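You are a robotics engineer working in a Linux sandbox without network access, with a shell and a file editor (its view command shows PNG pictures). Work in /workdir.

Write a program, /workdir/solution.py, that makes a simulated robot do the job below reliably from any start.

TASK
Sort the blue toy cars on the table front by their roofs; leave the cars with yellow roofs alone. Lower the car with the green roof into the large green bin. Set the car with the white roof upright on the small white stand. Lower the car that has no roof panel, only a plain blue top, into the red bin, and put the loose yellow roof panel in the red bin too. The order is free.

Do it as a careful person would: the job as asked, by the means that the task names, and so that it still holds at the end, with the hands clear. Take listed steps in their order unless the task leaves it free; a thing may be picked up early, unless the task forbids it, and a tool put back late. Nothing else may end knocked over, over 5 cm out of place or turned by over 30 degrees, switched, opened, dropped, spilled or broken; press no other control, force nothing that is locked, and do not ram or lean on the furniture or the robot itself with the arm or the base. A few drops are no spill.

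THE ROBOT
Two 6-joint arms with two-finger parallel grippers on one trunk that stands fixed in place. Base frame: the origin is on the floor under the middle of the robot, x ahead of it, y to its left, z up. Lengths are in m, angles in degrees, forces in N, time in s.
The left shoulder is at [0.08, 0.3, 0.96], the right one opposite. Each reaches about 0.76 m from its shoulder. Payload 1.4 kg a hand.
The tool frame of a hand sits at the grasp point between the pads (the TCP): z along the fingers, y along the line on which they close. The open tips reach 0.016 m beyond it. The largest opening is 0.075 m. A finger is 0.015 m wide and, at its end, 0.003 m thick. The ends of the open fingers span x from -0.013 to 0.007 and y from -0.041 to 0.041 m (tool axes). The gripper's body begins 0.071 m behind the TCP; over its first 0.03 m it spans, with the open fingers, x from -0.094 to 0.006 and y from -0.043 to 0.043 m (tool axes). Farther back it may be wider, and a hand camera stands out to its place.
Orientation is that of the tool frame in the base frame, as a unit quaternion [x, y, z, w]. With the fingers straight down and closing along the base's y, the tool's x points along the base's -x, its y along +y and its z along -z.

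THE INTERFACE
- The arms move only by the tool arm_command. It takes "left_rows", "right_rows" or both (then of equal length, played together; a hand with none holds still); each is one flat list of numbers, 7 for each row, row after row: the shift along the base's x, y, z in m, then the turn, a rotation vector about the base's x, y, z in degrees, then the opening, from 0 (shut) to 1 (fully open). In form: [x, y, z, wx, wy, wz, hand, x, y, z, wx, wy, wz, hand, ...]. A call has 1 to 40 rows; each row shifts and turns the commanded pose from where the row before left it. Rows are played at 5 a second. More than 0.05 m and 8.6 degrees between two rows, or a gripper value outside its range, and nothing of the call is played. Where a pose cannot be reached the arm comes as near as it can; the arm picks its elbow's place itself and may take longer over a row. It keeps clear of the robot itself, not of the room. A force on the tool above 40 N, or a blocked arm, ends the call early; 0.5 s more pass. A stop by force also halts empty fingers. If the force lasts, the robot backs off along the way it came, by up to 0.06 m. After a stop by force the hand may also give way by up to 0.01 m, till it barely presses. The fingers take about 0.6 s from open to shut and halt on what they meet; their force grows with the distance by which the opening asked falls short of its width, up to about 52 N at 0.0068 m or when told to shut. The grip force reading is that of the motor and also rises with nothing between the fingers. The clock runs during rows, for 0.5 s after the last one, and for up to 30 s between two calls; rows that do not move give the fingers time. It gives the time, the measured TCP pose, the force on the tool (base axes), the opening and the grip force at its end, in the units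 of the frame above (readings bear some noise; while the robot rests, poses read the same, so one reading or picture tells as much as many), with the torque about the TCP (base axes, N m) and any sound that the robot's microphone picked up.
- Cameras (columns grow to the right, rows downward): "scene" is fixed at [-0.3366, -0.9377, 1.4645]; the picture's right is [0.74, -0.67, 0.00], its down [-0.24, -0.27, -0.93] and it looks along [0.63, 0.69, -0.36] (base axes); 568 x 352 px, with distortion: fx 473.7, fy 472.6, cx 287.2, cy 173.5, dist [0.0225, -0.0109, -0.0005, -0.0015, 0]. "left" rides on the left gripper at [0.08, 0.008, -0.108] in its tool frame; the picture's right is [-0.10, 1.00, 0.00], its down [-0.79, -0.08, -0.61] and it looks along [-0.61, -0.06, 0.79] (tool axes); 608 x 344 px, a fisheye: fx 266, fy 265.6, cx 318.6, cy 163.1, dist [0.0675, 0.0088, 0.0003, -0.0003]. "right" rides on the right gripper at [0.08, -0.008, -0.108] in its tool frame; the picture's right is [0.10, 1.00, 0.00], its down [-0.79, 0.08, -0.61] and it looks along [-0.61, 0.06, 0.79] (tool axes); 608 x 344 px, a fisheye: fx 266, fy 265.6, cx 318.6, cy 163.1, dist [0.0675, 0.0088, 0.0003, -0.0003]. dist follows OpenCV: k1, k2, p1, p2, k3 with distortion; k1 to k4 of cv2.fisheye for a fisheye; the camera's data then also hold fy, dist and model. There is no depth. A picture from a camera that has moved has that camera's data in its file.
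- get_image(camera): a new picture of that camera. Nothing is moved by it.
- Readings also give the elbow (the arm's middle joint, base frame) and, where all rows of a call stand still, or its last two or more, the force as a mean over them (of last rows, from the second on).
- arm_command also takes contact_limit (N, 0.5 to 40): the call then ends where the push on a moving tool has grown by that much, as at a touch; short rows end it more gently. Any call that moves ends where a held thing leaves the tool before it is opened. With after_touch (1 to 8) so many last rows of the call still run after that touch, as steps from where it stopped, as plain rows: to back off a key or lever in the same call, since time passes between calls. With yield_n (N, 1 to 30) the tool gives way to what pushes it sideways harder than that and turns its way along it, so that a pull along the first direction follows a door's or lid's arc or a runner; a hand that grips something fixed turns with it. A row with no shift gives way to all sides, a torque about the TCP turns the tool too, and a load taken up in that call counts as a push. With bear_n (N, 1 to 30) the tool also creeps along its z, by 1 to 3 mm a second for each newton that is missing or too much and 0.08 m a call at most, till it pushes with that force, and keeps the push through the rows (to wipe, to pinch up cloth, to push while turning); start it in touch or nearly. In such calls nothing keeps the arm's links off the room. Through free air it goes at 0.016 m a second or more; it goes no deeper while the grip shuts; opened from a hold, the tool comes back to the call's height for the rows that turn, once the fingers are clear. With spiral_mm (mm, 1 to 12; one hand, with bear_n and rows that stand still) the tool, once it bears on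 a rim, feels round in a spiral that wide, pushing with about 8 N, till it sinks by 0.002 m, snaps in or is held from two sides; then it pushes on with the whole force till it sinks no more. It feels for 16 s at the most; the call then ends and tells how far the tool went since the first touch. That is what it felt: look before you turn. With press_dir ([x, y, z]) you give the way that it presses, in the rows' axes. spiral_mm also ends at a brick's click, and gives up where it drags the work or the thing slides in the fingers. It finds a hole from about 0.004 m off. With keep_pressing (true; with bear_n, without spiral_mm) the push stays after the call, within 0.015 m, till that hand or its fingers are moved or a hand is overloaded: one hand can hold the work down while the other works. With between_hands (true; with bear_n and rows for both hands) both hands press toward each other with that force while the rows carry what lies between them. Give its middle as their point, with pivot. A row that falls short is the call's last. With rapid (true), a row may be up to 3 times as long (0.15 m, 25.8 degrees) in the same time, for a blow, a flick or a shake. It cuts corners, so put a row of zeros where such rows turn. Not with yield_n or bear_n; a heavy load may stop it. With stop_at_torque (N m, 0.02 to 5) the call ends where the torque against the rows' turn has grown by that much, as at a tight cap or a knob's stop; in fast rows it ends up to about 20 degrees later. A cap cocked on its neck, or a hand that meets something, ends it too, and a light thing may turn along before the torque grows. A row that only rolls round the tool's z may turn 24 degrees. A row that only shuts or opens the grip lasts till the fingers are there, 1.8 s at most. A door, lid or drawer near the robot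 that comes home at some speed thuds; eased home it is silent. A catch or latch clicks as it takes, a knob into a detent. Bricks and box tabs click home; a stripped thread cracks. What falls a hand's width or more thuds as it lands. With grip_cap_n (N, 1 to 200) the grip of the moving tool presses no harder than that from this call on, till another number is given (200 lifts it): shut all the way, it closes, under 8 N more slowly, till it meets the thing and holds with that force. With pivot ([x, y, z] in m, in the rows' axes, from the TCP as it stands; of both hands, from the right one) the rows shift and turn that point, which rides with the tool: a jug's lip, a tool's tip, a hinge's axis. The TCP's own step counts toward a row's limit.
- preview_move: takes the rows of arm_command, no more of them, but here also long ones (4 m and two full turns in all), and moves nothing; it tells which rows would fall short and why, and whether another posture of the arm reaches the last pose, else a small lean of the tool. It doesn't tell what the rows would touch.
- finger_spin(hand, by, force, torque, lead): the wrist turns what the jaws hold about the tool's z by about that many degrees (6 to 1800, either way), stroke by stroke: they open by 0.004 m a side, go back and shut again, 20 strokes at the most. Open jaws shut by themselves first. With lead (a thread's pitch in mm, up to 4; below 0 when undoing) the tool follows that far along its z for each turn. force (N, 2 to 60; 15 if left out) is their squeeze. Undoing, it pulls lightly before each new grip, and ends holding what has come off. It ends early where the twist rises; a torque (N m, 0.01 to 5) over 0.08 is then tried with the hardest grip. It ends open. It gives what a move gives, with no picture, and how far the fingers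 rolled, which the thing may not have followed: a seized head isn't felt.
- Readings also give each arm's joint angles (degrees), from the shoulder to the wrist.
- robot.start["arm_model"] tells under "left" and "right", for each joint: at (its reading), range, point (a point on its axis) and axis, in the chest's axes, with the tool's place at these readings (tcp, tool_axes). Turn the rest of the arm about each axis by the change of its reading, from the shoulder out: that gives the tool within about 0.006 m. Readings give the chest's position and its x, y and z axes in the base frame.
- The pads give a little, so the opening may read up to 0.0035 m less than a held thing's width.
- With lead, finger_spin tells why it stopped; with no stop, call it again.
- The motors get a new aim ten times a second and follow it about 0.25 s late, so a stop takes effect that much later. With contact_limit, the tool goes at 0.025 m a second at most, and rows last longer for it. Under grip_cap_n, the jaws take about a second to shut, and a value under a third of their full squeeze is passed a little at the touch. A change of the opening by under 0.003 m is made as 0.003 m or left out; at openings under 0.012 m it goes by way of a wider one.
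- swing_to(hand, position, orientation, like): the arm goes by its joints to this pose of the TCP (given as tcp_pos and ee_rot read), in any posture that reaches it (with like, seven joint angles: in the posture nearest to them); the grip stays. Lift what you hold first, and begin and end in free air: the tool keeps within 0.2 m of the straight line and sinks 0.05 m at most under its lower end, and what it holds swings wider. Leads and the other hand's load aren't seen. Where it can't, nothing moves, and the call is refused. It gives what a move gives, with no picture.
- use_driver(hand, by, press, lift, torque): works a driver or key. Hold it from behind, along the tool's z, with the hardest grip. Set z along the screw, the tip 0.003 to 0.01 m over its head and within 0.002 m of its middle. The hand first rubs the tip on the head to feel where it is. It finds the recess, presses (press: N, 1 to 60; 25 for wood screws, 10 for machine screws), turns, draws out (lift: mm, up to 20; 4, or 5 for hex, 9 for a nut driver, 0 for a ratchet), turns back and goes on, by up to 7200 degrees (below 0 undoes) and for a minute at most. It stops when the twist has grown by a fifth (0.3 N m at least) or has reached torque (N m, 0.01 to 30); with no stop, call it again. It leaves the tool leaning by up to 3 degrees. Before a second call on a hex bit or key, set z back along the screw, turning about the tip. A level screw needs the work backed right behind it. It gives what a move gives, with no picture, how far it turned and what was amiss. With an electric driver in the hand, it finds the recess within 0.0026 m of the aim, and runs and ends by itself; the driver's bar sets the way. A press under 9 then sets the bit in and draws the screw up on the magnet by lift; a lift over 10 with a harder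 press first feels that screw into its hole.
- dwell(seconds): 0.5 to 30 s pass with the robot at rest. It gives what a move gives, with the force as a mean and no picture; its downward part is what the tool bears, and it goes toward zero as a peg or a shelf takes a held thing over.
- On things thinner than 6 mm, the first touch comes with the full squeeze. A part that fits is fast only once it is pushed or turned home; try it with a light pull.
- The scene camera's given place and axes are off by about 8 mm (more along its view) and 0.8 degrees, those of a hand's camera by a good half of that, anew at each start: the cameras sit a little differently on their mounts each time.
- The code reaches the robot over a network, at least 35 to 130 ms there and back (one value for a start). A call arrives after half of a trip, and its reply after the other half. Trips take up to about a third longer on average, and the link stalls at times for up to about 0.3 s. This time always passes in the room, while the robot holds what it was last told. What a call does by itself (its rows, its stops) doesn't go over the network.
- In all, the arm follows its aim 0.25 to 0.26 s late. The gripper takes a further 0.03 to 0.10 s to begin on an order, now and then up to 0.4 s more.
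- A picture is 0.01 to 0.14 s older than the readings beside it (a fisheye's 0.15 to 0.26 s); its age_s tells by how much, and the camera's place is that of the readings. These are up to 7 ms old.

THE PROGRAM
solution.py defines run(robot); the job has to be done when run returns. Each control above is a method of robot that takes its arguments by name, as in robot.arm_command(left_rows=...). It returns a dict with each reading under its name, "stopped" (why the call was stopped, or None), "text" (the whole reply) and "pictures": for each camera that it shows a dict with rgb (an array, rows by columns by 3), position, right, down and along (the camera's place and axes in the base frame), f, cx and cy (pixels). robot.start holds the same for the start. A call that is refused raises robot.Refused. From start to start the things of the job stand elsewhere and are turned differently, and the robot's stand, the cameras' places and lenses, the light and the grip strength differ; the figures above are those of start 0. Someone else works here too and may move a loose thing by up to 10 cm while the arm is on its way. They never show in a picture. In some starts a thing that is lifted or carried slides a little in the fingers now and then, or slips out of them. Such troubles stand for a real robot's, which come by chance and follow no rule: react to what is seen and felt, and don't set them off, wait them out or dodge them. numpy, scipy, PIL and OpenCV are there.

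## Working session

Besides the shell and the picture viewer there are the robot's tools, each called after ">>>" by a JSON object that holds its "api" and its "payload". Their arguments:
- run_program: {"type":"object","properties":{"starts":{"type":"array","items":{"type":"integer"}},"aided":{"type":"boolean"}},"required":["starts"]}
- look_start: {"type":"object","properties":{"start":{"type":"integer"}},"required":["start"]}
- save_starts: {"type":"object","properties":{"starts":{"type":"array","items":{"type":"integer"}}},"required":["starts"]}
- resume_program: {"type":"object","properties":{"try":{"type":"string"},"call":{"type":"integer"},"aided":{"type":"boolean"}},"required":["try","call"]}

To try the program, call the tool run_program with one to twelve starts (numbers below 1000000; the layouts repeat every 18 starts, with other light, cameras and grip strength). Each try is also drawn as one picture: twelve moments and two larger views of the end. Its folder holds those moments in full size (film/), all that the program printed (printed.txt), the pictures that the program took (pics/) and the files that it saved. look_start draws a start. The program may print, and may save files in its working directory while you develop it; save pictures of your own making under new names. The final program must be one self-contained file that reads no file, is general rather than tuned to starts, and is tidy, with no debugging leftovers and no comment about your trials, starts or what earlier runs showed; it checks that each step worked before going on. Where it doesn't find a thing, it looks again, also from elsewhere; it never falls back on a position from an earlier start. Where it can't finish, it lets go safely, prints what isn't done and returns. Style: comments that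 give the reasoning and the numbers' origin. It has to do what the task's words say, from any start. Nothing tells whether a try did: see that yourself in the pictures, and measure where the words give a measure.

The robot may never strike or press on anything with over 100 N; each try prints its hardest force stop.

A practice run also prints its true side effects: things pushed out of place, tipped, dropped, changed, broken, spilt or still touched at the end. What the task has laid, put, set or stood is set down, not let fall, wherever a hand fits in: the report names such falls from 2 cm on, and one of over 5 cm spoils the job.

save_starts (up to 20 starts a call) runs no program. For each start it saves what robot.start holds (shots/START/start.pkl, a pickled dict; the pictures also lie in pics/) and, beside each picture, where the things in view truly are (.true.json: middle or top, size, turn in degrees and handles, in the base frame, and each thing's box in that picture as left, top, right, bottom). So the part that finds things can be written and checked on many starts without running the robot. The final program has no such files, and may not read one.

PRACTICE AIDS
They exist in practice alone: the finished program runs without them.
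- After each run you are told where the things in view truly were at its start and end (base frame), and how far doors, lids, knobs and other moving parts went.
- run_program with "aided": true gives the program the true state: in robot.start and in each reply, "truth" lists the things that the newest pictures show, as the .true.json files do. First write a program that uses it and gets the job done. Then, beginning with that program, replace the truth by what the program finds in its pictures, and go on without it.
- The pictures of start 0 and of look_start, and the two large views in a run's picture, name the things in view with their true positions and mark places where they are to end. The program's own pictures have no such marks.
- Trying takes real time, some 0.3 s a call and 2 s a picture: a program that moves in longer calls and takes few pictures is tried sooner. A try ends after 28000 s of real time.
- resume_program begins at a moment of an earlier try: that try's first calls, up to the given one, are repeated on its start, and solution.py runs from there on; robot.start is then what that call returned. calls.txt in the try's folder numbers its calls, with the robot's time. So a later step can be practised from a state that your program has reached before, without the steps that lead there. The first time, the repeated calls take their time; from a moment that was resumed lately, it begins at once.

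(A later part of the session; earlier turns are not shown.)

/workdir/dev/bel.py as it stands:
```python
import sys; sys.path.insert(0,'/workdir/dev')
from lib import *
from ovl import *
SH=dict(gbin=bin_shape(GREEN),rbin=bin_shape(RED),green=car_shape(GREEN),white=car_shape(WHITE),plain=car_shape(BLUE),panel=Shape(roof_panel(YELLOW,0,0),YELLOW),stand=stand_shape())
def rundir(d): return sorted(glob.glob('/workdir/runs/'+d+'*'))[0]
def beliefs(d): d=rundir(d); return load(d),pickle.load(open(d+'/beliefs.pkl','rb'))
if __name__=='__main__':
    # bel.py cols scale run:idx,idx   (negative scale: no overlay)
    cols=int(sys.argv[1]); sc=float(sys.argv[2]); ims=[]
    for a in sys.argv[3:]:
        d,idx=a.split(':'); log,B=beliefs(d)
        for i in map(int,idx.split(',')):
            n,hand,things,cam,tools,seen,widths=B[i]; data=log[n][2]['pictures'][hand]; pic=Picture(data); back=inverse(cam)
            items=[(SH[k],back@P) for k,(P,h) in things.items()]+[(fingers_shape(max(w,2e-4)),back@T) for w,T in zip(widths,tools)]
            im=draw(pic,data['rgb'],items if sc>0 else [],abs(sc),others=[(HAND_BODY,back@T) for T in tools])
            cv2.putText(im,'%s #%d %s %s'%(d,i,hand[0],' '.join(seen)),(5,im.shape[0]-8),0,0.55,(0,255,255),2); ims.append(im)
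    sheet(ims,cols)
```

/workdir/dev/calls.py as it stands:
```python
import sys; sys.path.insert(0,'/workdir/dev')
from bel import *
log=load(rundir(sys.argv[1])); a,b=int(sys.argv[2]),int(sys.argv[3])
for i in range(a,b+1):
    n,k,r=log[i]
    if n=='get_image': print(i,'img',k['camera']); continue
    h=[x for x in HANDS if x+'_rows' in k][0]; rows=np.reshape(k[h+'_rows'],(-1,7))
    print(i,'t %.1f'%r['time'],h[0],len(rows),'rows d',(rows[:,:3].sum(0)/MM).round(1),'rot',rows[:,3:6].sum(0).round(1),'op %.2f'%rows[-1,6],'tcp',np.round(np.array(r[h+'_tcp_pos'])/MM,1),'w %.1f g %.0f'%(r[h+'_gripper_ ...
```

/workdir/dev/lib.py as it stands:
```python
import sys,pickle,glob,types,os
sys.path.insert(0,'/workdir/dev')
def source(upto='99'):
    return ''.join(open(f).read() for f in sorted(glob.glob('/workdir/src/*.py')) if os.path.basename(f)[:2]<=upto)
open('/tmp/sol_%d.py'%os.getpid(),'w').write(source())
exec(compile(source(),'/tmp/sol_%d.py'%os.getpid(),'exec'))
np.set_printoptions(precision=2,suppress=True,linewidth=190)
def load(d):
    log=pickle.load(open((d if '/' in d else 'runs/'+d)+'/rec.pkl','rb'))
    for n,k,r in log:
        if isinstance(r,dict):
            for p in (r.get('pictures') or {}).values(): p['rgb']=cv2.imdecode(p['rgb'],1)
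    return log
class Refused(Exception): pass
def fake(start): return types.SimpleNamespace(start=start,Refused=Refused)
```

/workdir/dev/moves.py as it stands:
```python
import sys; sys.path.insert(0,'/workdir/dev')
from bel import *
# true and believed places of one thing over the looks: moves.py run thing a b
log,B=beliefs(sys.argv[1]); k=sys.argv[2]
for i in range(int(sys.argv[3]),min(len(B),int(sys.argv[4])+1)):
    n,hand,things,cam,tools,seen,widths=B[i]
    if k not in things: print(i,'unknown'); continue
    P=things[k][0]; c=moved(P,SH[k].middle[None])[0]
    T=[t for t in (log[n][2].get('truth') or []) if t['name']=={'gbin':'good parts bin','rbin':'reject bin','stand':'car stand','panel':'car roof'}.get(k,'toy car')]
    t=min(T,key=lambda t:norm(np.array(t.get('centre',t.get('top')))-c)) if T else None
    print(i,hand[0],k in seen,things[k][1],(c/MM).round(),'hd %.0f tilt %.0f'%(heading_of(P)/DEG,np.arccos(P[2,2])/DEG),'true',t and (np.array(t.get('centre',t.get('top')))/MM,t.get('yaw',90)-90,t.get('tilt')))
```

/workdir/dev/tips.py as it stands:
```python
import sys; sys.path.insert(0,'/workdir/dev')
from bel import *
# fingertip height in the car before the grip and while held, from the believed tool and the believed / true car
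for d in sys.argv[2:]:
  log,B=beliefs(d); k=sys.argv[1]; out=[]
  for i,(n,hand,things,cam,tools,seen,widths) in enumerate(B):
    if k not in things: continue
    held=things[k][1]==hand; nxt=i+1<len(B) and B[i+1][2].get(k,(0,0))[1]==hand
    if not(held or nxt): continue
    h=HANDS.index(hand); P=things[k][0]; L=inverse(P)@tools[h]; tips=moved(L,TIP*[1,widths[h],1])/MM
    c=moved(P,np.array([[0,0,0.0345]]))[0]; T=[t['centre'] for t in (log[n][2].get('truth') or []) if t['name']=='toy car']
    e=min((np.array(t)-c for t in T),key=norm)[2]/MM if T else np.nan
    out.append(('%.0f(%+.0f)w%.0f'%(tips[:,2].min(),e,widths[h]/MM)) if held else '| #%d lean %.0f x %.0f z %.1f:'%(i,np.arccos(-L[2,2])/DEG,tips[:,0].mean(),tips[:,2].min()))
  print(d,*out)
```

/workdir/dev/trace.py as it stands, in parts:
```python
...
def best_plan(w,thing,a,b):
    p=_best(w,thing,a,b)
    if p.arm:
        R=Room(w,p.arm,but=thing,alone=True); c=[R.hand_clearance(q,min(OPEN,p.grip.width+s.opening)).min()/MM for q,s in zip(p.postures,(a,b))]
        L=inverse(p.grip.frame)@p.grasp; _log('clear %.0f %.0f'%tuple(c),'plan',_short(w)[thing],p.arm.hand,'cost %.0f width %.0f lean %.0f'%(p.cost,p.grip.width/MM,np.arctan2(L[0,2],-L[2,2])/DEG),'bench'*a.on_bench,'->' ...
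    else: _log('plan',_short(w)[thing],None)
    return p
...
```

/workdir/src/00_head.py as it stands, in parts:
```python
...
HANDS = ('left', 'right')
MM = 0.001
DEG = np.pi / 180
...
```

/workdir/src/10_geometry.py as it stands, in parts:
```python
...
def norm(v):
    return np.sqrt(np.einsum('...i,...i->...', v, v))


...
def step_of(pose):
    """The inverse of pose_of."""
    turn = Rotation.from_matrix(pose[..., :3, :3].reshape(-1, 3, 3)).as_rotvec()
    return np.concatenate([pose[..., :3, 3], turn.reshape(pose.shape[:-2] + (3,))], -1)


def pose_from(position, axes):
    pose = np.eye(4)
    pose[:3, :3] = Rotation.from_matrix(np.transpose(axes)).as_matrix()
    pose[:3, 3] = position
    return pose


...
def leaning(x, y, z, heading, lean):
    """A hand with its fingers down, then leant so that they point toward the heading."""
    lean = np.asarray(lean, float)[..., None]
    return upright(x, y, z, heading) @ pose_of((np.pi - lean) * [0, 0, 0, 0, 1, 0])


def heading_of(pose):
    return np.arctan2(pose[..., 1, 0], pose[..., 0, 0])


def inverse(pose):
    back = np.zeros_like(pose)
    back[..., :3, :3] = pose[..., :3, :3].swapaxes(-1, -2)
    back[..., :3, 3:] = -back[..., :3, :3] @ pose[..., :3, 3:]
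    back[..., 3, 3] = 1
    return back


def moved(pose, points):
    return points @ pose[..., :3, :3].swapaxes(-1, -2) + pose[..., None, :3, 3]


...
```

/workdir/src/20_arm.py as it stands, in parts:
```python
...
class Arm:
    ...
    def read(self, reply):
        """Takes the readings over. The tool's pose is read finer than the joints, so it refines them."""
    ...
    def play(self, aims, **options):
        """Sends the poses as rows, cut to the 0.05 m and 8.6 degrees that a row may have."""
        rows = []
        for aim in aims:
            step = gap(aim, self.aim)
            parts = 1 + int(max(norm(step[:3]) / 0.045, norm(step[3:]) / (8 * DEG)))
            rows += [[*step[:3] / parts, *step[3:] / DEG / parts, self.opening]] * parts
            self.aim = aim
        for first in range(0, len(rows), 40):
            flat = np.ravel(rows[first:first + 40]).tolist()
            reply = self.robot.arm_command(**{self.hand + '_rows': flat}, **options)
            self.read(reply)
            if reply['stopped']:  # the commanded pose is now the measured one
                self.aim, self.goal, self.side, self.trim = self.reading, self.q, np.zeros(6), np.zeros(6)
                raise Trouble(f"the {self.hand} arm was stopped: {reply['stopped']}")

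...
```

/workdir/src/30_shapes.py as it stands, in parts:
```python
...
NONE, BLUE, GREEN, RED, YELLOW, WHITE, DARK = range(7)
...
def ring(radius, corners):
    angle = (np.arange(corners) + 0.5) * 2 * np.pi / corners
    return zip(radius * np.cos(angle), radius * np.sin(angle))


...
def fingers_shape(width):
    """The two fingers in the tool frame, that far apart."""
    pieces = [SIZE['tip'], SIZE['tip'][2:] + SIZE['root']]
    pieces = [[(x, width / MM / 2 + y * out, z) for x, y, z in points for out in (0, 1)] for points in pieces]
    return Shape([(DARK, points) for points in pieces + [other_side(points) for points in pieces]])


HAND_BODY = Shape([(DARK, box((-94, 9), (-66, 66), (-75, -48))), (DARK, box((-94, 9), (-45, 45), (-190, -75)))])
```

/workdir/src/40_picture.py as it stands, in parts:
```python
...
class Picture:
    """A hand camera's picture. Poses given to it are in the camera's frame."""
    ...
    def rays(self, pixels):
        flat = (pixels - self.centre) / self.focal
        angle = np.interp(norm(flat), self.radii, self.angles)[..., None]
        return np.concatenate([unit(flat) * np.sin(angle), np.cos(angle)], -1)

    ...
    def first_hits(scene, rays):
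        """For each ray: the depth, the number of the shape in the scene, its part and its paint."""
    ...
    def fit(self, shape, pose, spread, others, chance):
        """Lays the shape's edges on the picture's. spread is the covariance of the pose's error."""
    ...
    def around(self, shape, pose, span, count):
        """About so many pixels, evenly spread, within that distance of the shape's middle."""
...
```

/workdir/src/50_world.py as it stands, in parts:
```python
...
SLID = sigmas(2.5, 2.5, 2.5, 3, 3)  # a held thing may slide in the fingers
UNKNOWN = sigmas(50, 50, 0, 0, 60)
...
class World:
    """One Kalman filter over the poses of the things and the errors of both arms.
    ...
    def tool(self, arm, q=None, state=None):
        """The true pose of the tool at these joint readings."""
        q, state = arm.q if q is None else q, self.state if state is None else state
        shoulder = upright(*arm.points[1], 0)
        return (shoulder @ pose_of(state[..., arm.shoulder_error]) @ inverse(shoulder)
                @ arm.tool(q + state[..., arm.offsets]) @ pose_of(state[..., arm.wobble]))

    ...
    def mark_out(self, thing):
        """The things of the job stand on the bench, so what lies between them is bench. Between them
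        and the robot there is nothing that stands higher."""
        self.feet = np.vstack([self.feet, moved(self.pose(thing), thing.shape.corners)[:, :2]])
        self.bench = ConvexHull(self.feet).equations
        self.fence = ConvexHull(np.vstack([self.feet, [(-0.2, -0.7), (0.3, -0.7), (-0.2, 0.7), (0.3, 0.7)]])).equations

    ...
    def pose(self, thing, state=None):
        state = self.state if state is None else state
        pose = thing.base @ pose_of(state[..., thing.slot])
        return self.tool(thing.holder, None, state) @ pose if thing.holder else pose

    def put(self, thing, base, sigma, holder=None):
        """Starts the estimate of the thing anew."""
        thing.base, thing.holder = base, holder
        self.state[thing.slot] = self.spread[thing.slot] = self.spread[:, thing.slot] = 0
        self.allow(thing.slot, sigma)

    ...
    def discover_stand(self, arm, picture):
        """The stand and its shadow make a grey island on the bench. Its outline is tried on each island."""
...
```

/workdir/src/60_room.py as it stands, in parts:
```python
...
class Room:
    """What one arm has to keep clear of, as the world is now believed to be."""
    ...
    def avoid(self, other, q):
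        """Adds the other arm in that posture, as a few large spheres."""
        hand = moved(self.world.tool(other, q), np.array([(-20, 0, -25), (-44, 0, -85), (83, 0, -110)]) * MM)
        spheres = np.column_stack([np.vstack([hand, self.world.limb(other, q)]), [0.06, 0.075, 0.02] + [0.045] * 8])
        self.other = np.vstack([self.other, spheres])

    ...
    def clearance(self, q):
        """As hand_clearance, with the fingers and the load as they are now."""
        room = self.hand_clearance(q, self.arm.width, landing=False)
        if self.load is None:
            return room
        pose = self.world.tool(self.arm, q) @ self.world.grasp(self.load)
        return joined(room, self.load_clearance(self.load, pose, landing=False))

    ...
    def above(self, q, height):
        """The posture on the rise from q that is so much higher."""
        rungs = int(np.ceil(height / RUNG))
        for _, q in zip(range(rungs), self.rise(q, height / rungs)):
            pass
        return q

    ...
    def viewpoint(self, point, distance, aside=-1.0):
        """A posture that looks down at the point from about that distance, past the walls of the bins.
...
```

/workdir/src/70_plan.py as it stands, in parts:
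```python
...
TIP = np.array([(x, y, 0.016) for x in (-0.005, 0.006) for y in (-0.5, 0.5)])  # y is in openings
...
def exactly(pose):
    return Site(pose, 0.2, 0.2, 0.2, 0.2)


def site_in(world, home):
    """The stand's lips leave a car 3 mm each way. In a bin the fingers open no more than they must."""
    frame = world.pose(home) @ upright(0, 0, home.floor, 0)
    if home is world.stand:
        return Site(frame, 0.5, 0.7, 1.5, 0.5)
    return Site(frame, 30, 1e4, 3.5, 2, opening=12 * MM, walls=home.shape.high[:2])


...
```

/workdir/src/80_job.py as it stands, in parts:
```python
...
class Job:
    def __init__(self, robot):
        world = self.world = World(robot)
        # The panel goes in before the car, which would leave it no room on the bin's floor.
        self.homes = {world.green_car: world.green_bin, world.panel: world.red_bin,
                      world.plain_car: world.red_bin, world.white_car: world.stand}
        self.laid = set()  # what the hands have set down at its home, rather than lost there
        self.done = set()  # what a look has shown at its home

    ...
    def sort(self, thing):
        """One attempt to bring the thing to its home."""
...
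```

```bash
cd /workdir && export OMP_NUM_THREADS=1; python dev/tips.py plain 026_start55 026_start63 026_start66 026_start67 026_start64 026_start56 026_start57; python dev/tips.py white 026_start63 026_start66; cat runs/026_start*/trace.txt | grep "^clear" | awk '{print ($2<$3?$2:$3), $8}' | sort -n | head -24 | tr '\n' ';'
```

```text
026_start55 | #22 lean 59 x -12 z 57.9: 52(-1)w50 52(+0)w50 52(-0)w50 | #42 lean 51 x -6 z 57.5: 57(+1)w50 57(+1)w50 57(+1)w50 57(+2)w50 | #50 lean 51 x -7 z 56.8: 55(+1)w50 55(+1)w50 55(+1)w50 55(+1)w50 | #58 lean 51 x -7 z 57.1: 52(-5)w53 52(-1)w53 52(-2)w53 52(+1)w53 52(+1)w53
026_start63 | #35 lean 31 x -15 z 57.7: 49(+1)w51 50(-1)w51 50(-1)w51 | #52 lean 31 x -16 z 58.2: 48(-3)w51 48(-2)w51 48(-2)w51 48(-1)w51 48(-2)w51
026_start66 | #29 lean 34 x -12 z 59.4: 47(-1)w51 48(-4)w51 48(+1)w51 | #46 lean 30 x -15 z 57.7: 51(-2)w51 51(-1)w51 50(-2)w51 50(-2)w51
026_start67 | #32 lean 12 x -15 z 58.4: 48(+0)w51 | #40 lean 42 x -7 z 57.0: 51(+0)w54 50(-1)w54 50(-9)w50 50(-6)w50
026_start64 | #21 lean 34 x -13 z 58.3: 47(-3)w51 48(-5)w51 48(-6)w51 | #70 lean 33 x -18 z 52.7: 49(-1)w51 49(-1)w51 48(-2)w51 49(-1)w51
026_start56 | #21 lean 35 x -15 z 57.7: 47(-2)w51 47(-2)w51 47(-1)w51 | #39 lean 34 x -13 z 60.2: 53(-1)w50 52(-1)w50 52(-2)w50 52(-2)w50
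026_start57 | #21 lean 29 x -13 z 59.4: 47(-1)w51 47(-1)w51 47(-1)w51 | #39 lean 38 x -14 z 59.2: 48(-1)w50 49(-2)w50 51(-2)w50 52(-1)w50
026_start63 | #64 lean 59 x -15 z 57.4: 48(-0)w56 49(-2)w56 49(-1)w56 49(-2)w56
026_start66 | #57 lean 69 x -12 z 56.9: 49(-1)w55 49(-3)w55 49(-0)w55 49(+0)w55 49(+1)w55 49(+0)w55 49(+1)w55
-2 161;-0 515;1 145;5 146;5 57;5 57;5 61;5 82;7 50;8 24;8 34;8 46;9 31;9 34;9 79;10 10;10 11;10 13;10 19;10 21;10 21;10 62;10 7;10 7;
```

```bash
cd /workdir && export OMP_NUM_THREADS=1; python dev/calls.py 026_start64 151 176 | cut -c1-130; cat > dev/grips.py <<'E'
import sys; sys.path.insert(0,'/workdir/dev')
from bel import *
# plain car: fingertips before shutting, after shutting, and after the lift
rows=[]
for d in sorted(sum([glob.glob('/workdir/runs/'+a+'*') for a in sys.argv[1:]],[])):
  d=d.split('/')[-1]
  try: log,B=beliefs(d)
  except Exception: continue
  for i,(n,hand,things,cam,tools,seen,widths) in enumerate(B[:-1]):
    k='plain'
    if k not in things or things[k][1] or B[i+1][2].get(k,(0,0))[1]!=hand: continue
    h=HANDS.index(hand); P=things[k][0]
    rd=lambda r: pose_from(r[hand+'_tcp_pos'],Rotation.from_quat(r[hand+'_ee_rot']).as_matrix().T)
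    c=[j for j in range(n,B[i+1][0]) if log[j][0]=='arm_command' and log[j][1][hand+'_rows'][-1]==0][0]
    out=[]
    for j in (c-1,c):
        T=tools[h]@inverse(rd(log[n-1][2]))@rd(log[j][2]); L=inverse(P)@T; tips=moved(L,TIP*[1,.052,1])/MM; out.append(tips)
    L2=inverse(B[i+1][2][k][0])@B[i+1][4][h]; t2=moved(L2,TIP*[1,.052,1])/MM
    tr=[t['centre'] for t in (log[B[i+1][0]][2].get('truth') or []) if t['name']=='toy car']; cc=moved(B[i+1][2][k][0],np.array([[0,0,0.0345]]))[0]
    e=min((np.array(t)-cc for t in tr),key=norm)[2]/MM if tr else np.nan
    rows.append((np.arccos(-L[2,2])/DEG,'%s #%d lean %.0f from %s side %.1f x %.0f y %.1f z %.1f (%.1f) -> %.1f w %.1f | lifted z %.1f (%+.0f) w %.1f'%(d,i,np.arccos(-L[2,2])/DEG,'rear' if L[0,2]>0 else 'front',np.arcsin(L[2,1])/DEG,out[0][:,0].mean(),out[0][:,1].mean(),out[0][:,2].min(),np.sort(out[0][:,2])[1]-out[0][:,2].min(),out[1][:,2].min(),log[c][2][hand+'_gripper_width']/MM,t2[:,2].min(),e,B[i+1][6][h]/MM)))
for r in sorted(rows): print(r[1])
E
python dev/grips.py 020 022 026
```

```text
151 img left
152 t 207.8 l 4 rows d [ -2.1   0.1 -41.3] rot [2.1 2.4 0.8] op 1.00 tcp [470.6 -81.5 932.5] w 74.7 g 0 F [-7. 10. -2.] 
153 t 208.6 l 1 rows d [ 0.7 -0.  -1. ] rot [ 0.4 -0.3 -0.1] op 1.00 tcp [470.2 -81.3 931.2] w 74.7 g 0 F [-3.  4. -1.] 
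154 t 209.3 l 1 rows d [ 1.  -0.2  0.1] rot [ 0.2 -0.3 -0.2] op 1.00 tcp [471.8 -82.3 929.2] w 74.7 g 0 F [-6.  6. -3.] 
155 t 210.1 l 1 rows d [-0.3  0.7  1.8] rot [ 0.2  0.  -0.1] op 1.00 tcp [471.7 -82.2 930.1] w 74.7 g 0 F [-4.  5. -1.] 
156 t 211.0 l 1 rows d [-0.3  0.6  0.8] rot [ 0.2  0.1 -0.1] op 1.00 tcp [470.9 -81.1 929.6] w 74.7 g 0 F [-4.  4. -2.] 
157 t 211.7 l 1 rows d [-0.7  0.9 -1.5] rot [0.2 0.3 0.1] op 1.00 tcp [471.  -81.2 929.9] w 74.7 g 0 F [ 6. -5.  3.] 
158 t 212.5 l 1 rows d [-0.6  0.7 -1.5] rot [0.1 0.3 0. ] op 1.00 tcp [469.6 -79.9 928. ] w 74.7 g 0 F [-2.  3. -1.] 
159 img left
160 t 214.4 l 5 rows d [ 0.4 -1.7 -0.1] rot [-0.6 -0.2 -0. ] op 1.00 tcp [469.8 -80.6 928.6] w 74.7 g 0 F [-4.  6. -2.] 
161 t 215.2 l 1 rows d [ 1.6 -1.   1.6] rot [-0.2 -0.3 -0.2] op 1.00 tcp [472.  -81.7 931.3] w 74.7 g 0 F [-4.  5. -2.] 
162 t 215.9 l 1 rows d [-0.3 -0.1 -0.7] rot [ 0.1  0.1 -0.1] op 1.00 tcp [471.8 -82.  931.3] w 74.7 g 0 F [-3.  4. -1.] 
163 t 216.7 l 1 rows d [-0.5  0.5 -1.7] rot [ 0.2  0.3 -0.1] op 1.00 tcp [471.3 -81.5 928.6] w 74.7 g 0 F [ 1. -2.  1.] 
164 t 217.5 l 1 rows d [-0.9  1.  -1.5] rot [0.4 0.2 0.1] op 1.00 tcp [470.1 -81.1 927.2] w 74.7 g 0 F [-4.  4. -0.] 
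165 t 218.2 l 1 rows d [-0.1  0.9 -1.1] rot [0.2 0.1 0.1] op 1.00 tcp [469.  -78.9 925.3] w 74.7 g 0 F [-6.  6. -2.] 
166 t 219.0 l 1 rows d [ 0.2 -0.4 -0.7] rot [ 0.  -0.1  0.1] op 1.00 tcp [469.6 -80.1 924.2] w 74.7 g 0 F [ 2. -4.  2.] 
167 img left
168 t 220.9 l 5 rows d [ 0.2 -0.6  2.3] rot [-0.6 -0.2  0.1] op 1.00 tcp [470.1 -80.  926.8] w 74.7 g 0 F [-8.  9. -2.] 
169 t 221.7 l 1 rows d [ 1.3 -0.9  2.7] rot [-0.3 -0.3 -0.1] op 1.00 tcp [470.6 -81.3 928.4] w 74.7 g 0 F [ 1. -1. -0.] 
170 t 222.5 l 1 rows d [-0.2  1.4 -1.5] rot [0.2 0.3 0.1] op 1.00 tcp [470.3 -79.8 927.7] w 74.7 g 0 F [-3.  5. -2.] 
171 t 223.2 l 1 rows d [-0.1  0.2 -1.2] rot [ 0.1  0.1 -0.1] op 1.00 tcp [470.5 -79.8 927.3] w 74.7 g 0 F [-3.  3. -1.] 
172 t 224.0 l 1 rows d [-0.4  0.4 -1.2] rot [ 0.2  0.2 -0.1] op 1.00 tcp [470.4 -79.  926.6] w 74.7 g 0 F [-4.  6. -1.] 
173 t 224.7 l 1 rows d [-0.5 -0.1 -1.1] rot [ 0.1  0.1 -0.1] op 1.00 tcp [470.1 -79.5 926.6] w 74.7 g 0 F [-2.  3. -1.] 
174 t 225.5 l 1 rows d [-0.3  0.3 -1.1] rot [ 0.2  0.1 -0.1] op 1.00 tcp [469.9 -79.6 925.6] w 74.7 g 0 F [-0.  0.  2.] 
175 img left
176 t 227.4 l 5 rows d [ 0.5 -1.   2.8] rot [-0.5 -0.4  0.2] op 1.00 tcp [471.4 -80.  928.9] w 74.7 g 0 F [-5.  5. -1.] 
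026_start67 #32 lean 12 from front side -0.2 x -15 y 0.9 z 49.2 (0.4) -> 48.4 w 50.7 | lifted z 48.1 (+0) w 50.7
020_start15 #39 lean 15 from front side 0.4 x -10 y 0.1 z 52.0 (0.2) -> 51.9 w 50.5 | lifted z 51.3 (-2) w 50.5
026_start61 #38 lean 16 from rear side 0.3 x -14 y -0.5 z 46.9 (0.2) -> 49.9 w 50.6 | lifted z 48.7 (-0) w 50.6
020_start16 #32 lean 18 from rear side -0.1 x -14 y -0.4 z 48.5 (0.2) -> 47.9 w 50.7 | lifted z 48.0 (-0) w 50.7
026_start58 #39 lean 21 from rear side -0.3 x -15 y 1.0 z 42.7 (0.1) -> 47.5 w 50.5 | lifted z 49.4 (-1) w 50.5
022_start24 #21 lean 22 from rear side -0.1 x -15 y -0.5 z 49.3 (0.1) -> 47.9 w 50.6 | lifted z 48.4 (+0) w 50.6
020_start13 #33 lean 22 from front side 0.0 x -13 y 0.1 z 49.0 (0.1) -> 47.9 w 50.7 | lifted z 47.6 (-1) w 50.7
020_start47 #39 lean 23 from rear side -0.1 x -16 y 0.3 z 49.4 (0.0) -> 49.9 w 50.7 | lifted z 49.1 (-4) w 50.7
022_start24 #39 lean 23 from rear side -0.3 x -16 y 0.6 z 51.3 (0.4) -> 51.4 w 50.6 | lifted z 50.6 (+2) w 50.6
022_start25 #21 lean 24 from rear side -0.0 x -14 y -0.4 z 49.3 (0.2) -> 49.5 w 50.8 | lifted z 49.3 (-0) w 50.8
026_start60 #38 lean 26 from front side -0.2 x -8 y 0.4 z 46.8 (0.4) -> 48.5 w 50.6 | lifted z 48.4 (-4) w 50.6
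022_start22 #40 lean 27 from rear side 0.1 x -14 y 0.8 z 50.4 (0.4) -> 55.6 w 50.5 | lifted z 50.2 (-0) w 50.5
022_start22 #21 lean 28 from rear side 0.4 x -15 y 3.0 z 50.3 (0.6) -> 50.2 w 50.5 | lifted z 51.0 (-1) w 50.5
022_start40 #41 lean 28 from rear side -0.1 x -15 y 1.2 z 47.1 (0.1) -> 51.0 w 50.8 | lifted z 48.4 (-1) w 50.8
026_start58 #21 lean 28 from rear side 0.3 x -15 y 0.2 z 50.7 (0.3) -> 50.9 w 50.5 | lifted z 50.6 (-1) w 50.5
026_start60 #21 lean 28 from front side -0.1 x -13 y -0.6 z 48.2 (0.1) -> 47.5 w 50.6 | lifted z 47.6 (-1) w 50.6
020_start47 #21 lean 28 from rear side -0.5 x -13 y -0.9 z 49.5 (0.5) -> 49.3 w 50.7 | lifted z 49.3 (-0) w 50.7
022_start25 #39 lean 29 from rear side -0.3 x -15 y -0.4 z 51.3 (0.3) -> 51.4 w 50.8 | lifted z 49.3 (+0) w 50.8
022_start35 #21 lean 29 from front side -0.3 x -16 y 1.5 z 47.5 (0.0) -> 46.9 w 50.7 | lifted z 47.1 (-0) w 50.7
026_start57 #21 lean 29 from front side -0.1 x -14 y 1.6 z 49.3 (0.3) -> 47.5 w 50.8 | lifted z 47.4 (-1) w 50.8
022_start28 #21 lean 30 from rear side -0.1 x -15 y -0.5 z 48.4 (0.0) -> 49.8 w 50.7 | lifted z 49.2 (-0) w 50.7
022_start40 #21 lean 30 from rear side 0.0 x -15 y 2.3 z 47.1 (0.5) -> 47.1 w 50.9 | lifted z 47.2 (-1) w 50.9
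022_start32 #22 lean 30 from rear side 0.0 x -16 y -0.6 z 49.7 (0.2) -> 49.8 w 50.7 | lifted z 50.3 (+2) w 50.7
026_start62 #32 lean 30 from front side 0.1 x -14 y -0.4 z 50.1 (0.0) -> 49.5 w 50.5 | lifted z 49.5 (-1) w 50.5
022_start32 #40 lean 30 from rear side -0.0 x -18 y 0.3 z 51.3 (0.1) -> 50.3 w 50.7 | lifted z 49.0 (+0) w 50.7
026_start59 #22 lean 30 from rear side 0.2 x -13 y -0.3 z 47.6 (0.2) -> 48.2 w 50.6 | lifted z 48.8 (+0) w 50.6
020_start17 #21 lean 30 from front side -0.1 x -12 y 0.0 z 49.3 (0.1) -> 47.6 w 50.5 | lifted z 47.9 (-0) w 50.5
026_start59 #40 lean 30 from rear side 0.1 x -13 y -0.3 z 45.6 (0.5) -> 49.5 w 50.6 | lifted z 49.2 (-4) w 50.6
022_start35 #39 lean 31 from front side 0.1 x -13 y 1.0 z 50.0 (0.3) -> 47.5 w 50.7 | lifted z 47.0 (-1) w 50.7
026_start66 #46 lean 31 from rear side -0.3 x -16 y 0.5 z 44.4 (0.1) -> 51.5 w 50.8 | lifted z 50.9 (-2) w 50.8
022_start28 #39 lean 31 from rear side 0.3 x -16 y 0.0 z 47.3 (0.1) -> 48.3 w 50.8 | lifted z 47.9 (-3) w 50.8
026_start63 #35 lean 31 from rear side 0.1 x -14 y -0.6 z 50.2 (0.0) -> 49.0 w 50.8 | lifted z 48.7 (+1) w 50.8
026_start63 #52 lean 31 from rear side 0.3 x -14 y -1.2 z 49.0 (0.2) -> 48.7 w 50.8 | lifted z 48.3 (-3) w 50.8
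026_start61 #21 lean 32 from rear side -0.3 x -12 y 0.3 z 47.9 (0.4) -> 48.5 w 50.7 | lifted z 47.9 (-0) w 50.7
020_start12 #39 lean 32 from rear side -0.1 x -15 y 0.4 z 49.5 (0.2) -> 49.4 w 50.6 | lifted z 49.1 (-1) w 50.6
020_start12 #21 lean 33 from rear side 0.2 x -9 y 0.0 z 52.8 (0.3) -> 52.8 w 50.2 | lifted z 53.6 (+1) w 50.2
022_start28 #57 lean 33 from rear side -0.5 x -15 y -1.2 z 50.7 (0.5) -> 50.5 w 50.7 | lifted z 49.0 (-1) w 50.7
022_start28 #48 lean 33 from rear side 0.1 x -15 y -1.1 z 49.2 (0.2) -> 49.6 w 50.7 | lifted z 48.0 (-1) w 50.7
026_start64 #70 lean 34 from rear side -1.3 x -18 y 0.8 z 45.3 (1.2) -> 49.3 w 50.6 | lifted z 49.2 (-1) w 50.6
020_start10 #51 lean 34 from rear side 0.3 x -13 y 0.0 z 48.9 (0.1) -> 48.3 w 50.8 | lifted z 47.3 (-1) w 50.8
026_start56 #39 lean 34 from front side 0.1 x -13 y 1.0 z 50.3 (0.0) -> 53.0 w 50.2 | lifted z 52.8 (-1) w 50.2
020_start10 #23 lean 34 from rear side -0.2 x -15 y 0.0 z 49.7 (0.1) -> 48.6 w 50.8 | lifted z 47.9 (-1) w 50.8
026_start64 #21 lean 34 from rear side 0.0 x -14 y 0.3 z 49.8 (0.0) -> 49.5 w 50.6 | lifted z 47.4 (-3) w 50.6
026_start66 #29 lean 34 from rear side 0.3 x -11 y 2.0 z 49.5 (0.6) -> 48.1 w 50.8 | lifted z 47.2 (-1) w 50.8
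026_start56 #21 lean 34 from front side -0.1 x -14 y -0.6 z 48.6 (0.2) -> 48.6 w 50.8 | lifted z 47.4 (-2) w 50.8
026_start57 #39 lean 37 from front side -0.1 x -13 y -0.5 z 49.0 (0.1) -> 47.7 w 50.5 | lifted z 47.7 (-1) w 50.5
026_start67 #40 lean 42 from front side -1.4 x -7 y 1.6 z 50.5 (1.4) -> 50.6 w 54.0 | lifted z 50.9 (+0) w 54.0
022_start19 #103 lean 42 from front side 2.3 x -10 y -1.9 z 46.7 (2.4) -> 51.0 w 50.4 | lifted z 50.3 (-3) w 50.4
020_start1 #83 lean 44 from front side 2.2 x -9 y -1.2 z 49.9 (2.1) -> 50.9 w 53.3 | lifted z 50.2 (+0) w 53.3
020_start1 #73 lean 44 from front side 2.8 x -9 y 1.0 z 49.1 (2.3) -> 54.2 w 50.2 | lifted z 54.1 (-0) w 50.2
020_start17 #39 lean 48 from front side 0.2 x -14 y 2.2 z 56.1 (0.0) -> 54.2 w 50.2 | lifted z 54.6 (+0) w 50.2
022_start19 #34 lean 50 from front side -0.1 x -12 y -1.0 z 51.3 (0.0) -> 52.6 w 50.2 | lifted z 52.1 (-0) w 50.2
026_start55 #50 lean 51 from front side -2.0 x -7 y 0.6 z 50.8 (1.6) -> 54.3 w 50.2 | lifted z 55.0 (+1) w 50.2
026_start55 #58 lean 51 from front side -1.6 x -7 y -0.6 z 50.1 (1.4) -> 52.0 w 53.3 | lifted z 52.2 (-5) w 53.3
026_start55 #42 lean 52 from front side -1.9 x -5 y -1.3 z 51.0 (1.7) -> 55.7 w 50.2 | lifted z 56.6 (+1) w 50.2
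020_start1 #49 lean 53 from front side -2.7 x -8 y -0.0 z 52.6 (2.4) -> 55.3 w 50.9 | lifted z 56.7 (+1) w 50.9
022_start19 #96 lean 53 from front side 0.2 x -12 y -1.4 z 49.4 (0.0) -> 51.8 w 50.4 | lifted z 51.3 (-1) w 50.4
022_start19 #88 lean 55 from front side -0.2 x -13 y -0.9 z 47.7 (0.2) -> 52.3 w 50.4 | lifted z 57.4 (+0) w 50.4
020_start1 #57 lean 56 from front side -0.2 x -12 y -1.9 z 57.6 (0.1) -> 58.1 w 49.9 | lifted z 58.5 (+0) w 49.9
020_start1 #65 lean 57 from front side 0.1 x -12 y 1.3 z 50.4 (0.1) -> 49.5 w 53.8 | lifted z 49.6 (+0) w 53.8
022_start19 #21 lean 59 from front side -0.2 x -13 y -0.9 z 48.1 (0.0) -> 48.2 w 54.7 | lifted z 47.3 (-1) w 54.7
020_start1 #21 lean 60 from front side -0.2 x -14 y -1.1 z 43.9 (0.2) -> 47.0 w 55.0 | lifted z 47.3 (-0) w 55.0
026_start55 #22 lean 60 from front side -0.8 x -13 y -0.5 z 45.0 (0.1) -> 52.4 w 50.4 | lifted z 52.1 (-1) w 50.4
```

```bash
cd /workdir && export OMP_NUM_THREADS=1; cat > /tmp/a.py <<'E'
import sys; sys.path.insert(0,'/workdir/dev')
from bel import *
log,B=beliefs('026_start64'); w=World(fake(log[0][2])); a=w.arms[0]
aim=None
for i in range(140,176):
    n,k,r=log[i]
    if n=='get_image':
        b=[b for b in B if b[0]==i][0]; h=0; L=inverse(b[2]['plain'][0])@b[4][0]; print('   look',(step_of(L@inverse(leaning(0,0,0,0,0)))/[MM,MM,MM,DEG,DEG,DEG]).round(1), 'tips',(moved(L,TIP*[1,.052,1])/MM)[:,2].round(1)); continue
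    if 'left_rows' not in k: continue
    a.read(r); print(i,(a.q/DEG).round(2))
print((a.limits/DEG).round())
E
python /tmp/a.py
```

```text
   look [ 26.5 479.9  65.1   3.3 -36.7  25.3] tips [57.3 53.  50.8 46.5]
141 [ -0.87  24.73  65.33  68.68 107.34 -29.69]
   look [-59.8 448.5 189.4  23.3 -12.8 -20.6] tips [164.8 186.8 163.2 185.2]
143 [ -1.07  25.06  65.21  69.02 107.4  -28.37]
   look [-61.1 448.1 187.5  23.3 -12.5 -19.6] tips [163.  184.8 161.4 183.3]
145 [ -1.95 -21.78  88.4   81.99  86.55  -0.98]
   look [-262.   351.4  278.1    0.   -29.8    4.5] tips [267.2 266.2 261.8 260.8]
149 [ -1.99 -21.71  88.55  82.01  86.51  -0.77]
150 [ 45.19  44.79  49.29  52.09 106.94  36.26]
   look [-25.4   0.6 112.5  -4.5 -36.   -0.3] tips [104.4 100.6  97.9  94.2]
152 [ 45.38  47.21  52.65  48.91 107.41  37.24]
153 [ 45.43  47.36  52.62  49.04 107.54  37.29]
154 [ 45.51  48.29  51.37  49.57 107.97  37.18]
155 [ 45.54  48.34  51.07  49.88 108.06  37.18]
156 [ 45.59  48.24  51.28  49.97 108.22  36.75]
157 [ 45.59  48.27  51.18  50.04 108.24  36.86]
158 [ 45.58  48.21  51.53  50.21 108.16  36.83]
   look [-26.4   2.3  71.7  -1.4 -33.8  -0.1] tips [61.7 60.6 55.6 54.5]
160 [ 45.62  47.65  52.59  49.18 108.2   37.  ]
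161 [ 45.56  48.22  51.06  49.88 108.24  36.88]
162 [ 45.59  48.24  51.02  49.91 108.26  36.92]
163 [ 45.48  48.18  51.65  49.49 107.8   36.6 ]
164 [ 45.57  48.36  51.5   49.9  107.93  36.62]
165 [ 45.5   48.69  51.04  50.87 107.94  36.69]
166 [ 45.54  48.68  51.43  50.18 107.95  36.68]
   look [-26.5   1.7  67.9  -1.3 -33.4  -0.3] tips [57.8 56.7 51.7 50.7]
168 [ 45.57  48.11  52.05  49.64 108.22  36.78]
169 [ 45.63  48.18  51.66  49.65 108.2   36.67]
170 [ 45.52  48.24  51.58  50.05 108.12  36.76]
171 [ 45.5   48.29  51.58  50.01 108.12  36.75]
172 [ 45.45  48.34  51.57  50.15 108.11  36.73]
173 [ 45.51  48.38  51.51  50.18 108.14  36.79]
174 [ 45.53  48.59  51.3   50.35 108.12  36.73]
   look [-26.6   1.9  69.2  -1.3 -33.5  -0.2] tips [59.2 58.1 53.1 52.1]
[[-148.  -88.   23.  -88.    2. -118.]
 [ 173.  118.  175.   88.  178.  118.]]
```

```bash
cd /workdir && export OMP_NUM_THREADS=1; cat dev/lib.py | head -30; cat > dev/wat.py <<'E'
import sys; sys.path.insert(0,'/workdir/dev')
from bel import *
NAMES=dict(gbin='green_bin',rbin='red_bin',green='green_car',white='white_car',plain='plain_car',panel='panel',stand='stand')
def world_at(run,i):
    """A world with the beliefs of look i (no arm errors)."""
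    log,B=beliefs(run); w=World(fake(log[0][2])); n=B[i][0]
    r=[x[2] for x in log[:n] if x[0]!='get_image'][-1]
    for a in w.arms: a.read(r)
    first={}
    for b in B[:i+1]:
        for k,(P,h) in b[2].items(): first.setdefault(k,P)
    for k,P in first.items(): t=getattr(w,NAMES[k]); w.put(t,P,UNKNOWN); w.mark_out(t); t.base=None
    for k,(P,h) in B[i][2].items():
        t=getattr(w,NAMES[k])
        if h: a=w.arms[HANDS.index(h)]; w.put(t,inverse(B[i][4][HANDS.index(h)])@P,SLID,a)
        else: w.put(t,P,UNKNOWN)
    return w
E
cat > /tmp/a.py <<'E'
from wat import *
w=world_at('026_start58',54); arm,helper=w.arms
plan=best_plan(w,w.white_car,exactly(w.pose(w.white_car)),site_in(w,w.stand)); print(plan.cost,plan.arm.hand)
arm.q=arm.rest
room=Room(w,helper)
for q in np.linspace(*plan.postures,4):
    room.avoid(arm,q); room.avoid(arm,Room(w,arm,alone=True).above(q,0.15)); print(w.tool(arm,q)[:3,3])
import lib
m=minimise
def mm(f,x,r,**k):
    o=m(f,x,r,**k)
    if r==25:
        for q,c in zip(*o): print(round(c),(q/DEG).round(),w.tool(helper,q)[:3,3],(room.clearance(q).min()/MM).round(),f(q)[:9].round(1))
    return o
Room.viewpoint.__globals__['minimise']=mm
room.viewpoint(w.pose(w.stand)[:3,3]+[0,0,0.04],0.25,aside=0.15)
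print(room.clearance(helper.rest).min())
E
cd dev; python /tmp/a.py 2>&1 | tail -20 || true; PYTHONPATH=/workdir/dev python /tmp/a.py
```

```text
import sys,pickle,glob,types,os
sys.path.insert(0,'/workdir/dev')
def source(upto='99'):
    return ''.join(open(f).read() for f in sorted(glob.glob('/workdir/src/*.py')) if os.path.basename(f)[:2]<=upto)
open('/tmp/sol_%d.py'%os.getpid(),'w').write(source())
exec(compile(source(),'/tmp/sol_%d.py'%os.getpid(),'exec'))
np.set_printoptions(precision=2,suppress=True,linewidth=190)
def load(d):
    log=pickle.load(open((d if '/' in d else 'runs/'+d)+'/rec.pkl','rb'))
    for n,k,r in log:
        if isinstance(r,dict):
            for p in (r.get('pictures') or {}).values(): p['rgb']=cv2.imdecode(p['rgb'],1)
    return log
class Refused(Exception): pass
def fake(start): return types.SimpleNamespace(start=start,Refused=Refused)
Traceback (most recent call last):
  File "/tmp/a.py", line 1, in <module>
    from wat import *
ModuleNotFoundError: No module named 'wat'Traceback (most recent call last):
  File "/tmp/a.py", line 1, in <module>
    from wat import *
  File "/workdir/dev/wat.py", line 2, in <module>
    from bel import *
  File "/workdir/dev/bel.py", line 2, in <module>
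    from lib import *
  File "/workdir/dev/lib.py", line 6, in <module>
    exec(compile(source(),'/tmp/sol_%d.py'%os.getpid(),'exec'))
    ~~~~^^^^^^^^^^^^^^^^^^^^^^^^^^^^^^^^^^^^^^^^^^^^^^^^^^^^^^^
  File "/tmp/sol_6122.py", line 2, in <module>
    import cv2
ModuleNotFoundError: No module named 'cv2'
```

```bash
cd /workdir && export OMP_NUM_THREADS=1; sed -i '1i import sys; sys.path.insert(0,"/workdir/dev")' /tmp/a.py; python /tmp/a.py
```

```text
26.440366600198285 left
[ 0.46 -0.07  0.92]
[0.51 0.13 0.95]
[0.46 0.31 0.97]
[0.34 0.42 0.95]
61 [ 81.  41. 111. -62. 125. 112.] [0.21 0.28 0.99] 42.0 [-1.4  1.3 -2.8  2.1  4.   1.4  0.7  2.2  0. ]
41 [ 90.  51.  64.   7. 149. -55.] [0.22 0.27 0.99] 41.0 [-0.5 -0.2 -1.6  2.5  4.   0.4  0.2  1.8  0. ]
1261 [66. 45. 57. 42. 77.  6.] [0.25 0.23 0.94] -75.0 [2.3 0.3 2.6 2.5 5.  0.  0.  7.2 0. ]
66 [ 73.  44. 114. -73. 103. 111.] [0.23 0.27 0.98] 36.0 [-1.   0.2 -3.3  2.1  4.4  0.3  0.   2.5  0. ]
63 [  84.   41.  112.  -62.  125. -110.] [0.24 0.23 0.98] 34.0 [ 0.4 -0.7 -1.6  2.7  4.2  0.   0.   3.2  0. ]
125 [ 36. -25. 110.  45.  52.  73.] [ 0.2  -0.03  1.15] 43.0 [-1.9  1.1 -0.1 10.1  3.   0.   1.6  0.   0.3]
0.1456740116610912
```

```bash
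cd /workdir && export OMP_NUM_THREADS=1; python dev/moves.py 026_start58 stand 0 56 | awk '$3=="True"||NR<8' | cut -c1-110 | head -20; python dev/bel.py 2 1.25 026_start58:0,1,3,47
```

```text
0 l True None [360. 412. 873.] hd 89 tilt 0 true (array([687.,  42., 888.]), -125.0, None)
1 l False None [356. 410. 873.] hd 90 tilt 0 true (array([687.,  42., 888.]), -125.0, None)
2 l False None [356. 410. 873.] hd 90 tilt 0 true (array([687.,  42., 888.]), -125.0, None)
3 l False None [353. 413. 873.] hd 90 tilt 0 true (array([687.,  42., 888.]), -125.0, None)
4 r False None [353. 413. 873.] hd 91 tilt 0 true (array([687.,  42., 888.]), -125.0, None)
5 r False None [353. 415. 873.] hd 91 tilt 0 true (array([687.,  42., 888.]), -125.0, None)
6 r False None [350. 416. 873.] hd 91 tilt 0 true (array([687.,  42., 888.]), -125.0, None)
47 l True None [350. 416. 873.] hd 91 tilt 0 true (array([687.,  42., 888.]), -125.0, None)
56 l True None [349. 414. 873.] hd 91 tilt 0 true (array([687.,  42., 888.]), -125.0, None)
```

View /workdir/v/a.png

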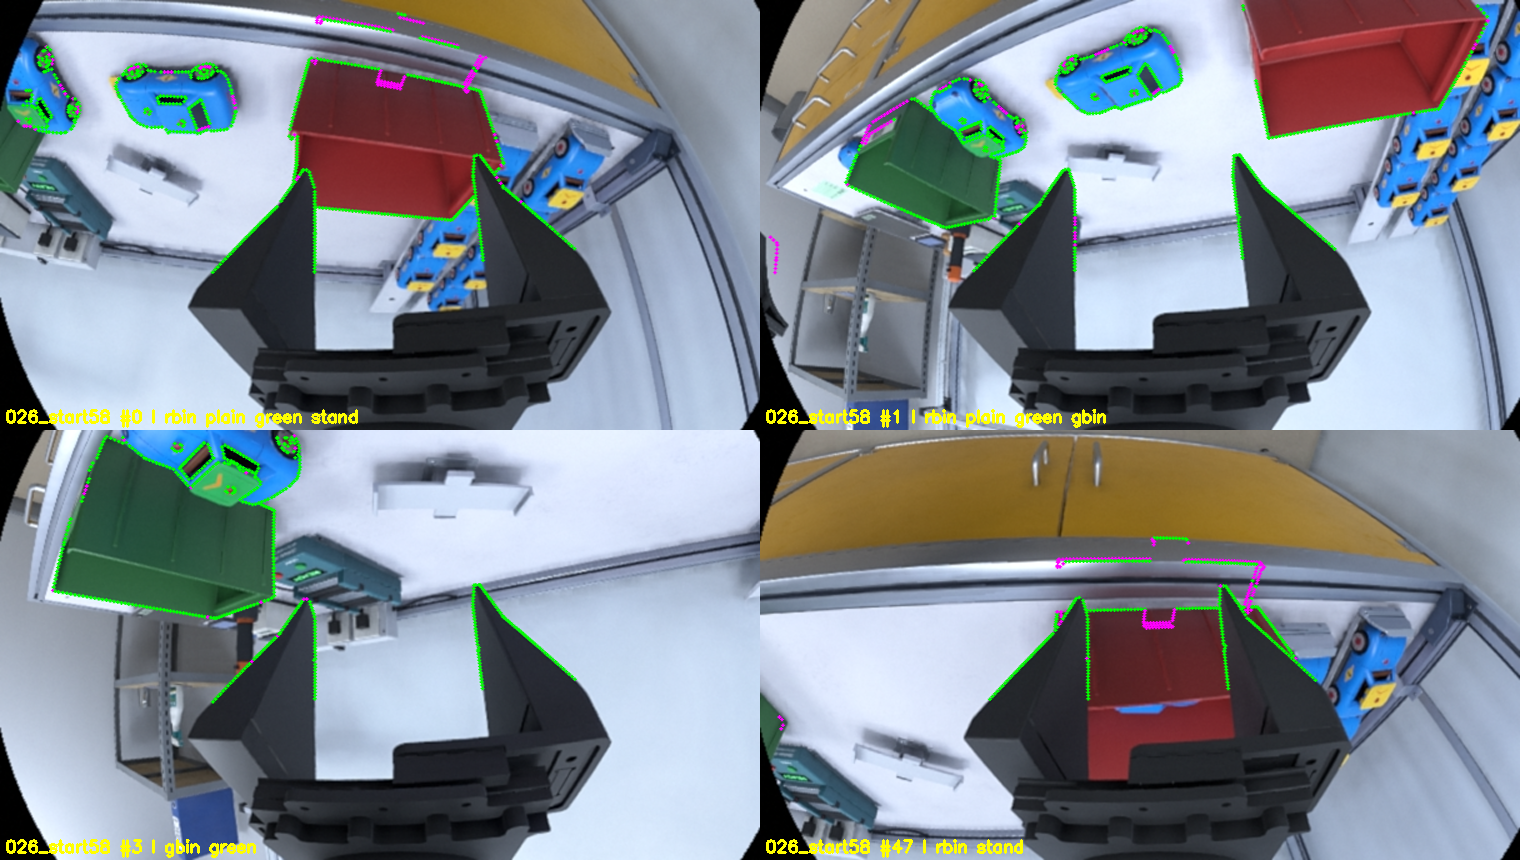

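```bash
cd /workdir && export OMP_NUM_THREADS=1; cat > dev/fstand.py <<'E'
import sys; sys.path.insert(0,'/workdir/dev')
from wat import *
import types
# all stand candidates in the survey pictures, with features
out=[]
for d in sorted(sum([glob.glob('/workdir/runs/'+a+'*') for a in sys.argv[2:]],[])):
    d=d.split('/')[-1]; log,B=beliefs(d); w=World(fake(log[0][2]))
    tr=[t for l in log if isinstance(l[2],dict) for t in (l[2].get('truth') or []) if t['name']=='car stand'][0]; top=np.array(tr['top'])
    for i,(n,hand,things,cam,tools,seen,widths) in enumerate(B[:8]):
        pic=Picture(log[n][2]['pictures'][hand]); back=inverse(cam)
        oth=[(SH[j],back@P) for j,(P,h) in things.items() if j!='stand']+[(fingers_shape(max(x,2e-4)),back@T) for x,T in zip(widths,tools)]+[(HAND_BODY,back@T) for T in tools]
        w.camera=lambda arm: cam; w.in_view=lambda arm: oth; w.adopt=lambda *a: False
        def conv(picture,thing,fit,others,strict):
            if fit and fit.agreement>0.33 and fit.points>=18:
                P=cam@fit.pose; sh=thing.shape
                px=pic.around(sh,fit.pose,sh.radius*1.3,5000); _,which,part,paint=pic.first_hits([(sh,fit.pose)]+others,pic.rays(px))
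                rgb=pic.rgb[px[:,1],px[:,0]]; v=rgb.max(1); ref=np.percentile(pic.rgb.max(2),90)
                t=(which==0)&(paint==WHITE); ring=which<0
                if t.sum()>10 and ring.sum()>10:
                    out.append((d,i,norm(P[:2,3]-top[:2])/MM,abs(np.sin(heading_of(P)-(tr['yaw']-90)*DEG)),fit.agreement,fit.points,*np.percentile(v[t],[10,50,90])/ref,*np.percentile(v[ring],[10,25,50])/ref,(pic.paint[px[:,1],px[:,0]][ring]<WHITE).mean(),norm(fit.pose[:3,3])))
            return False
        w.convincing=conv; w.discover_stand(None,pic)
    pickle.dump(out,open(sys.argv[1],'wb'))
E
(timeout 560 python dev/fstand.py /tmp/fs1.pkl 026 > /tmp/fs1.log 2>&1 &) ; timeout 560 python dev/fstand.py /tmp/fs2.pkl 022 020; sleep 5; cat /tmp/fs1.log
```

```text
(no output)
```

```bash
cd /workdir && cat > /tmp/a.py <<'E'
import pickle,numpy as np
np.set_printoptions(precision=2,suppress=True,linewidth=190)
o=pickle.load(open('/tmp/fs1.pkl','rb'))+pickle.load(open('/tmp/fs2.pkl','rb'))
F=np.array([r[2:] for r in o]); print(len(F),len({r[0] for r in o}))
names='err sin agree pts t10 t50 t90 r10 r25 r50 col dist'.split(); print(names)
good=(F[:,0]<30)&(F[:,1]<0.12); bad=F[:,0]>110; acc=(F[:,2]>0.42)&(F[:,3]>=26)
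for n,m in (('good',good&acc),('bad',bad&acc),('near',~good&~bad&acc),('bad all',bad)):
    print(n,m.sum()); 
    if m.sum(): print(np.percentile(F[m],[0,2,50,98,100],axis=0))
print({(r[0],r[1]) for r,m in zip(o,bad&acc) if m})
E
python /tmp/a.py
```

```text
429 28
['err', 'sin', 'agree', 'pts', 't10', 't50', 't90', 'r10', 'r25', 'r50', 'col', 'dist']
good 384
[[ 0.24  0.    0.43 26.    0.54  0.9   0.93  0.53  0.88  0.95  0.    0.35]
 [ 0.59  0.    0.45 27.66  0.77  0.91  0.94  0.6   0.88  0.96  0.    0.37]
 [ 4.68  0.01  0.58 41.    0.85  0.96  0.97  0.86  0.97  1.    0.    0.48]
 [15.08  0.04  0.77 60.    0.9   0.99  1.    0.94  1.    1.02  0.    0.6 ]
 [21.57  0.1   0.79 63.    0.98  1.    1.    0.98  1.01  1.03  0.03  0.6 ]]
bad 1
[[493.24   0.56   0.44  48.     0.36   0.52   0.76   0.45   0.47   0.66   0.32   0.4 ]
 [493.24   0.56   0.44  48.     0.36   0.52   0.76   0.45   0.47   0.66   0.32   0.4 ]
 [493.24   0.56   0.44  48.     0.36   0.52   0.76   0.45   0.47   0.66   0.32   0.4 ]
 [493.24   0.56   0.44  48.     0.36   0.52   0.76   0.45   0.47   0.66   0.32   0.4 ]
 [493.24   0.56   0.44  48.     0.36   0.52   0.76   0.45   0.47   0.66   0.32   0.4 ]]
near 0
bad all 4
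[[485.57   0.56   0.35  19.     0.36   0.46   0.68   0.44   0.47   0.63   0.17   0.4 ]
 [485.82   0.56   0.35  19.24   0.36   0.47   0.68   0.44   0.47   0.63   0.17   0.4 ]
 [491.47   0.57   0.43  34.5    0.36   0.52   0.79   0.45   0.47   0.67   0.23   0.4 ]
 [536.53   0.81   0.57  47.88   0.39   0.69   1.01   0.46   0.52   0.72   0.32   0.42]
 [539.3    0.83   0.58  48.     0.39   0.7    1.02   0.46   0.52   0.73   0.32   0.42]]
{('026_start58', 0)}
```

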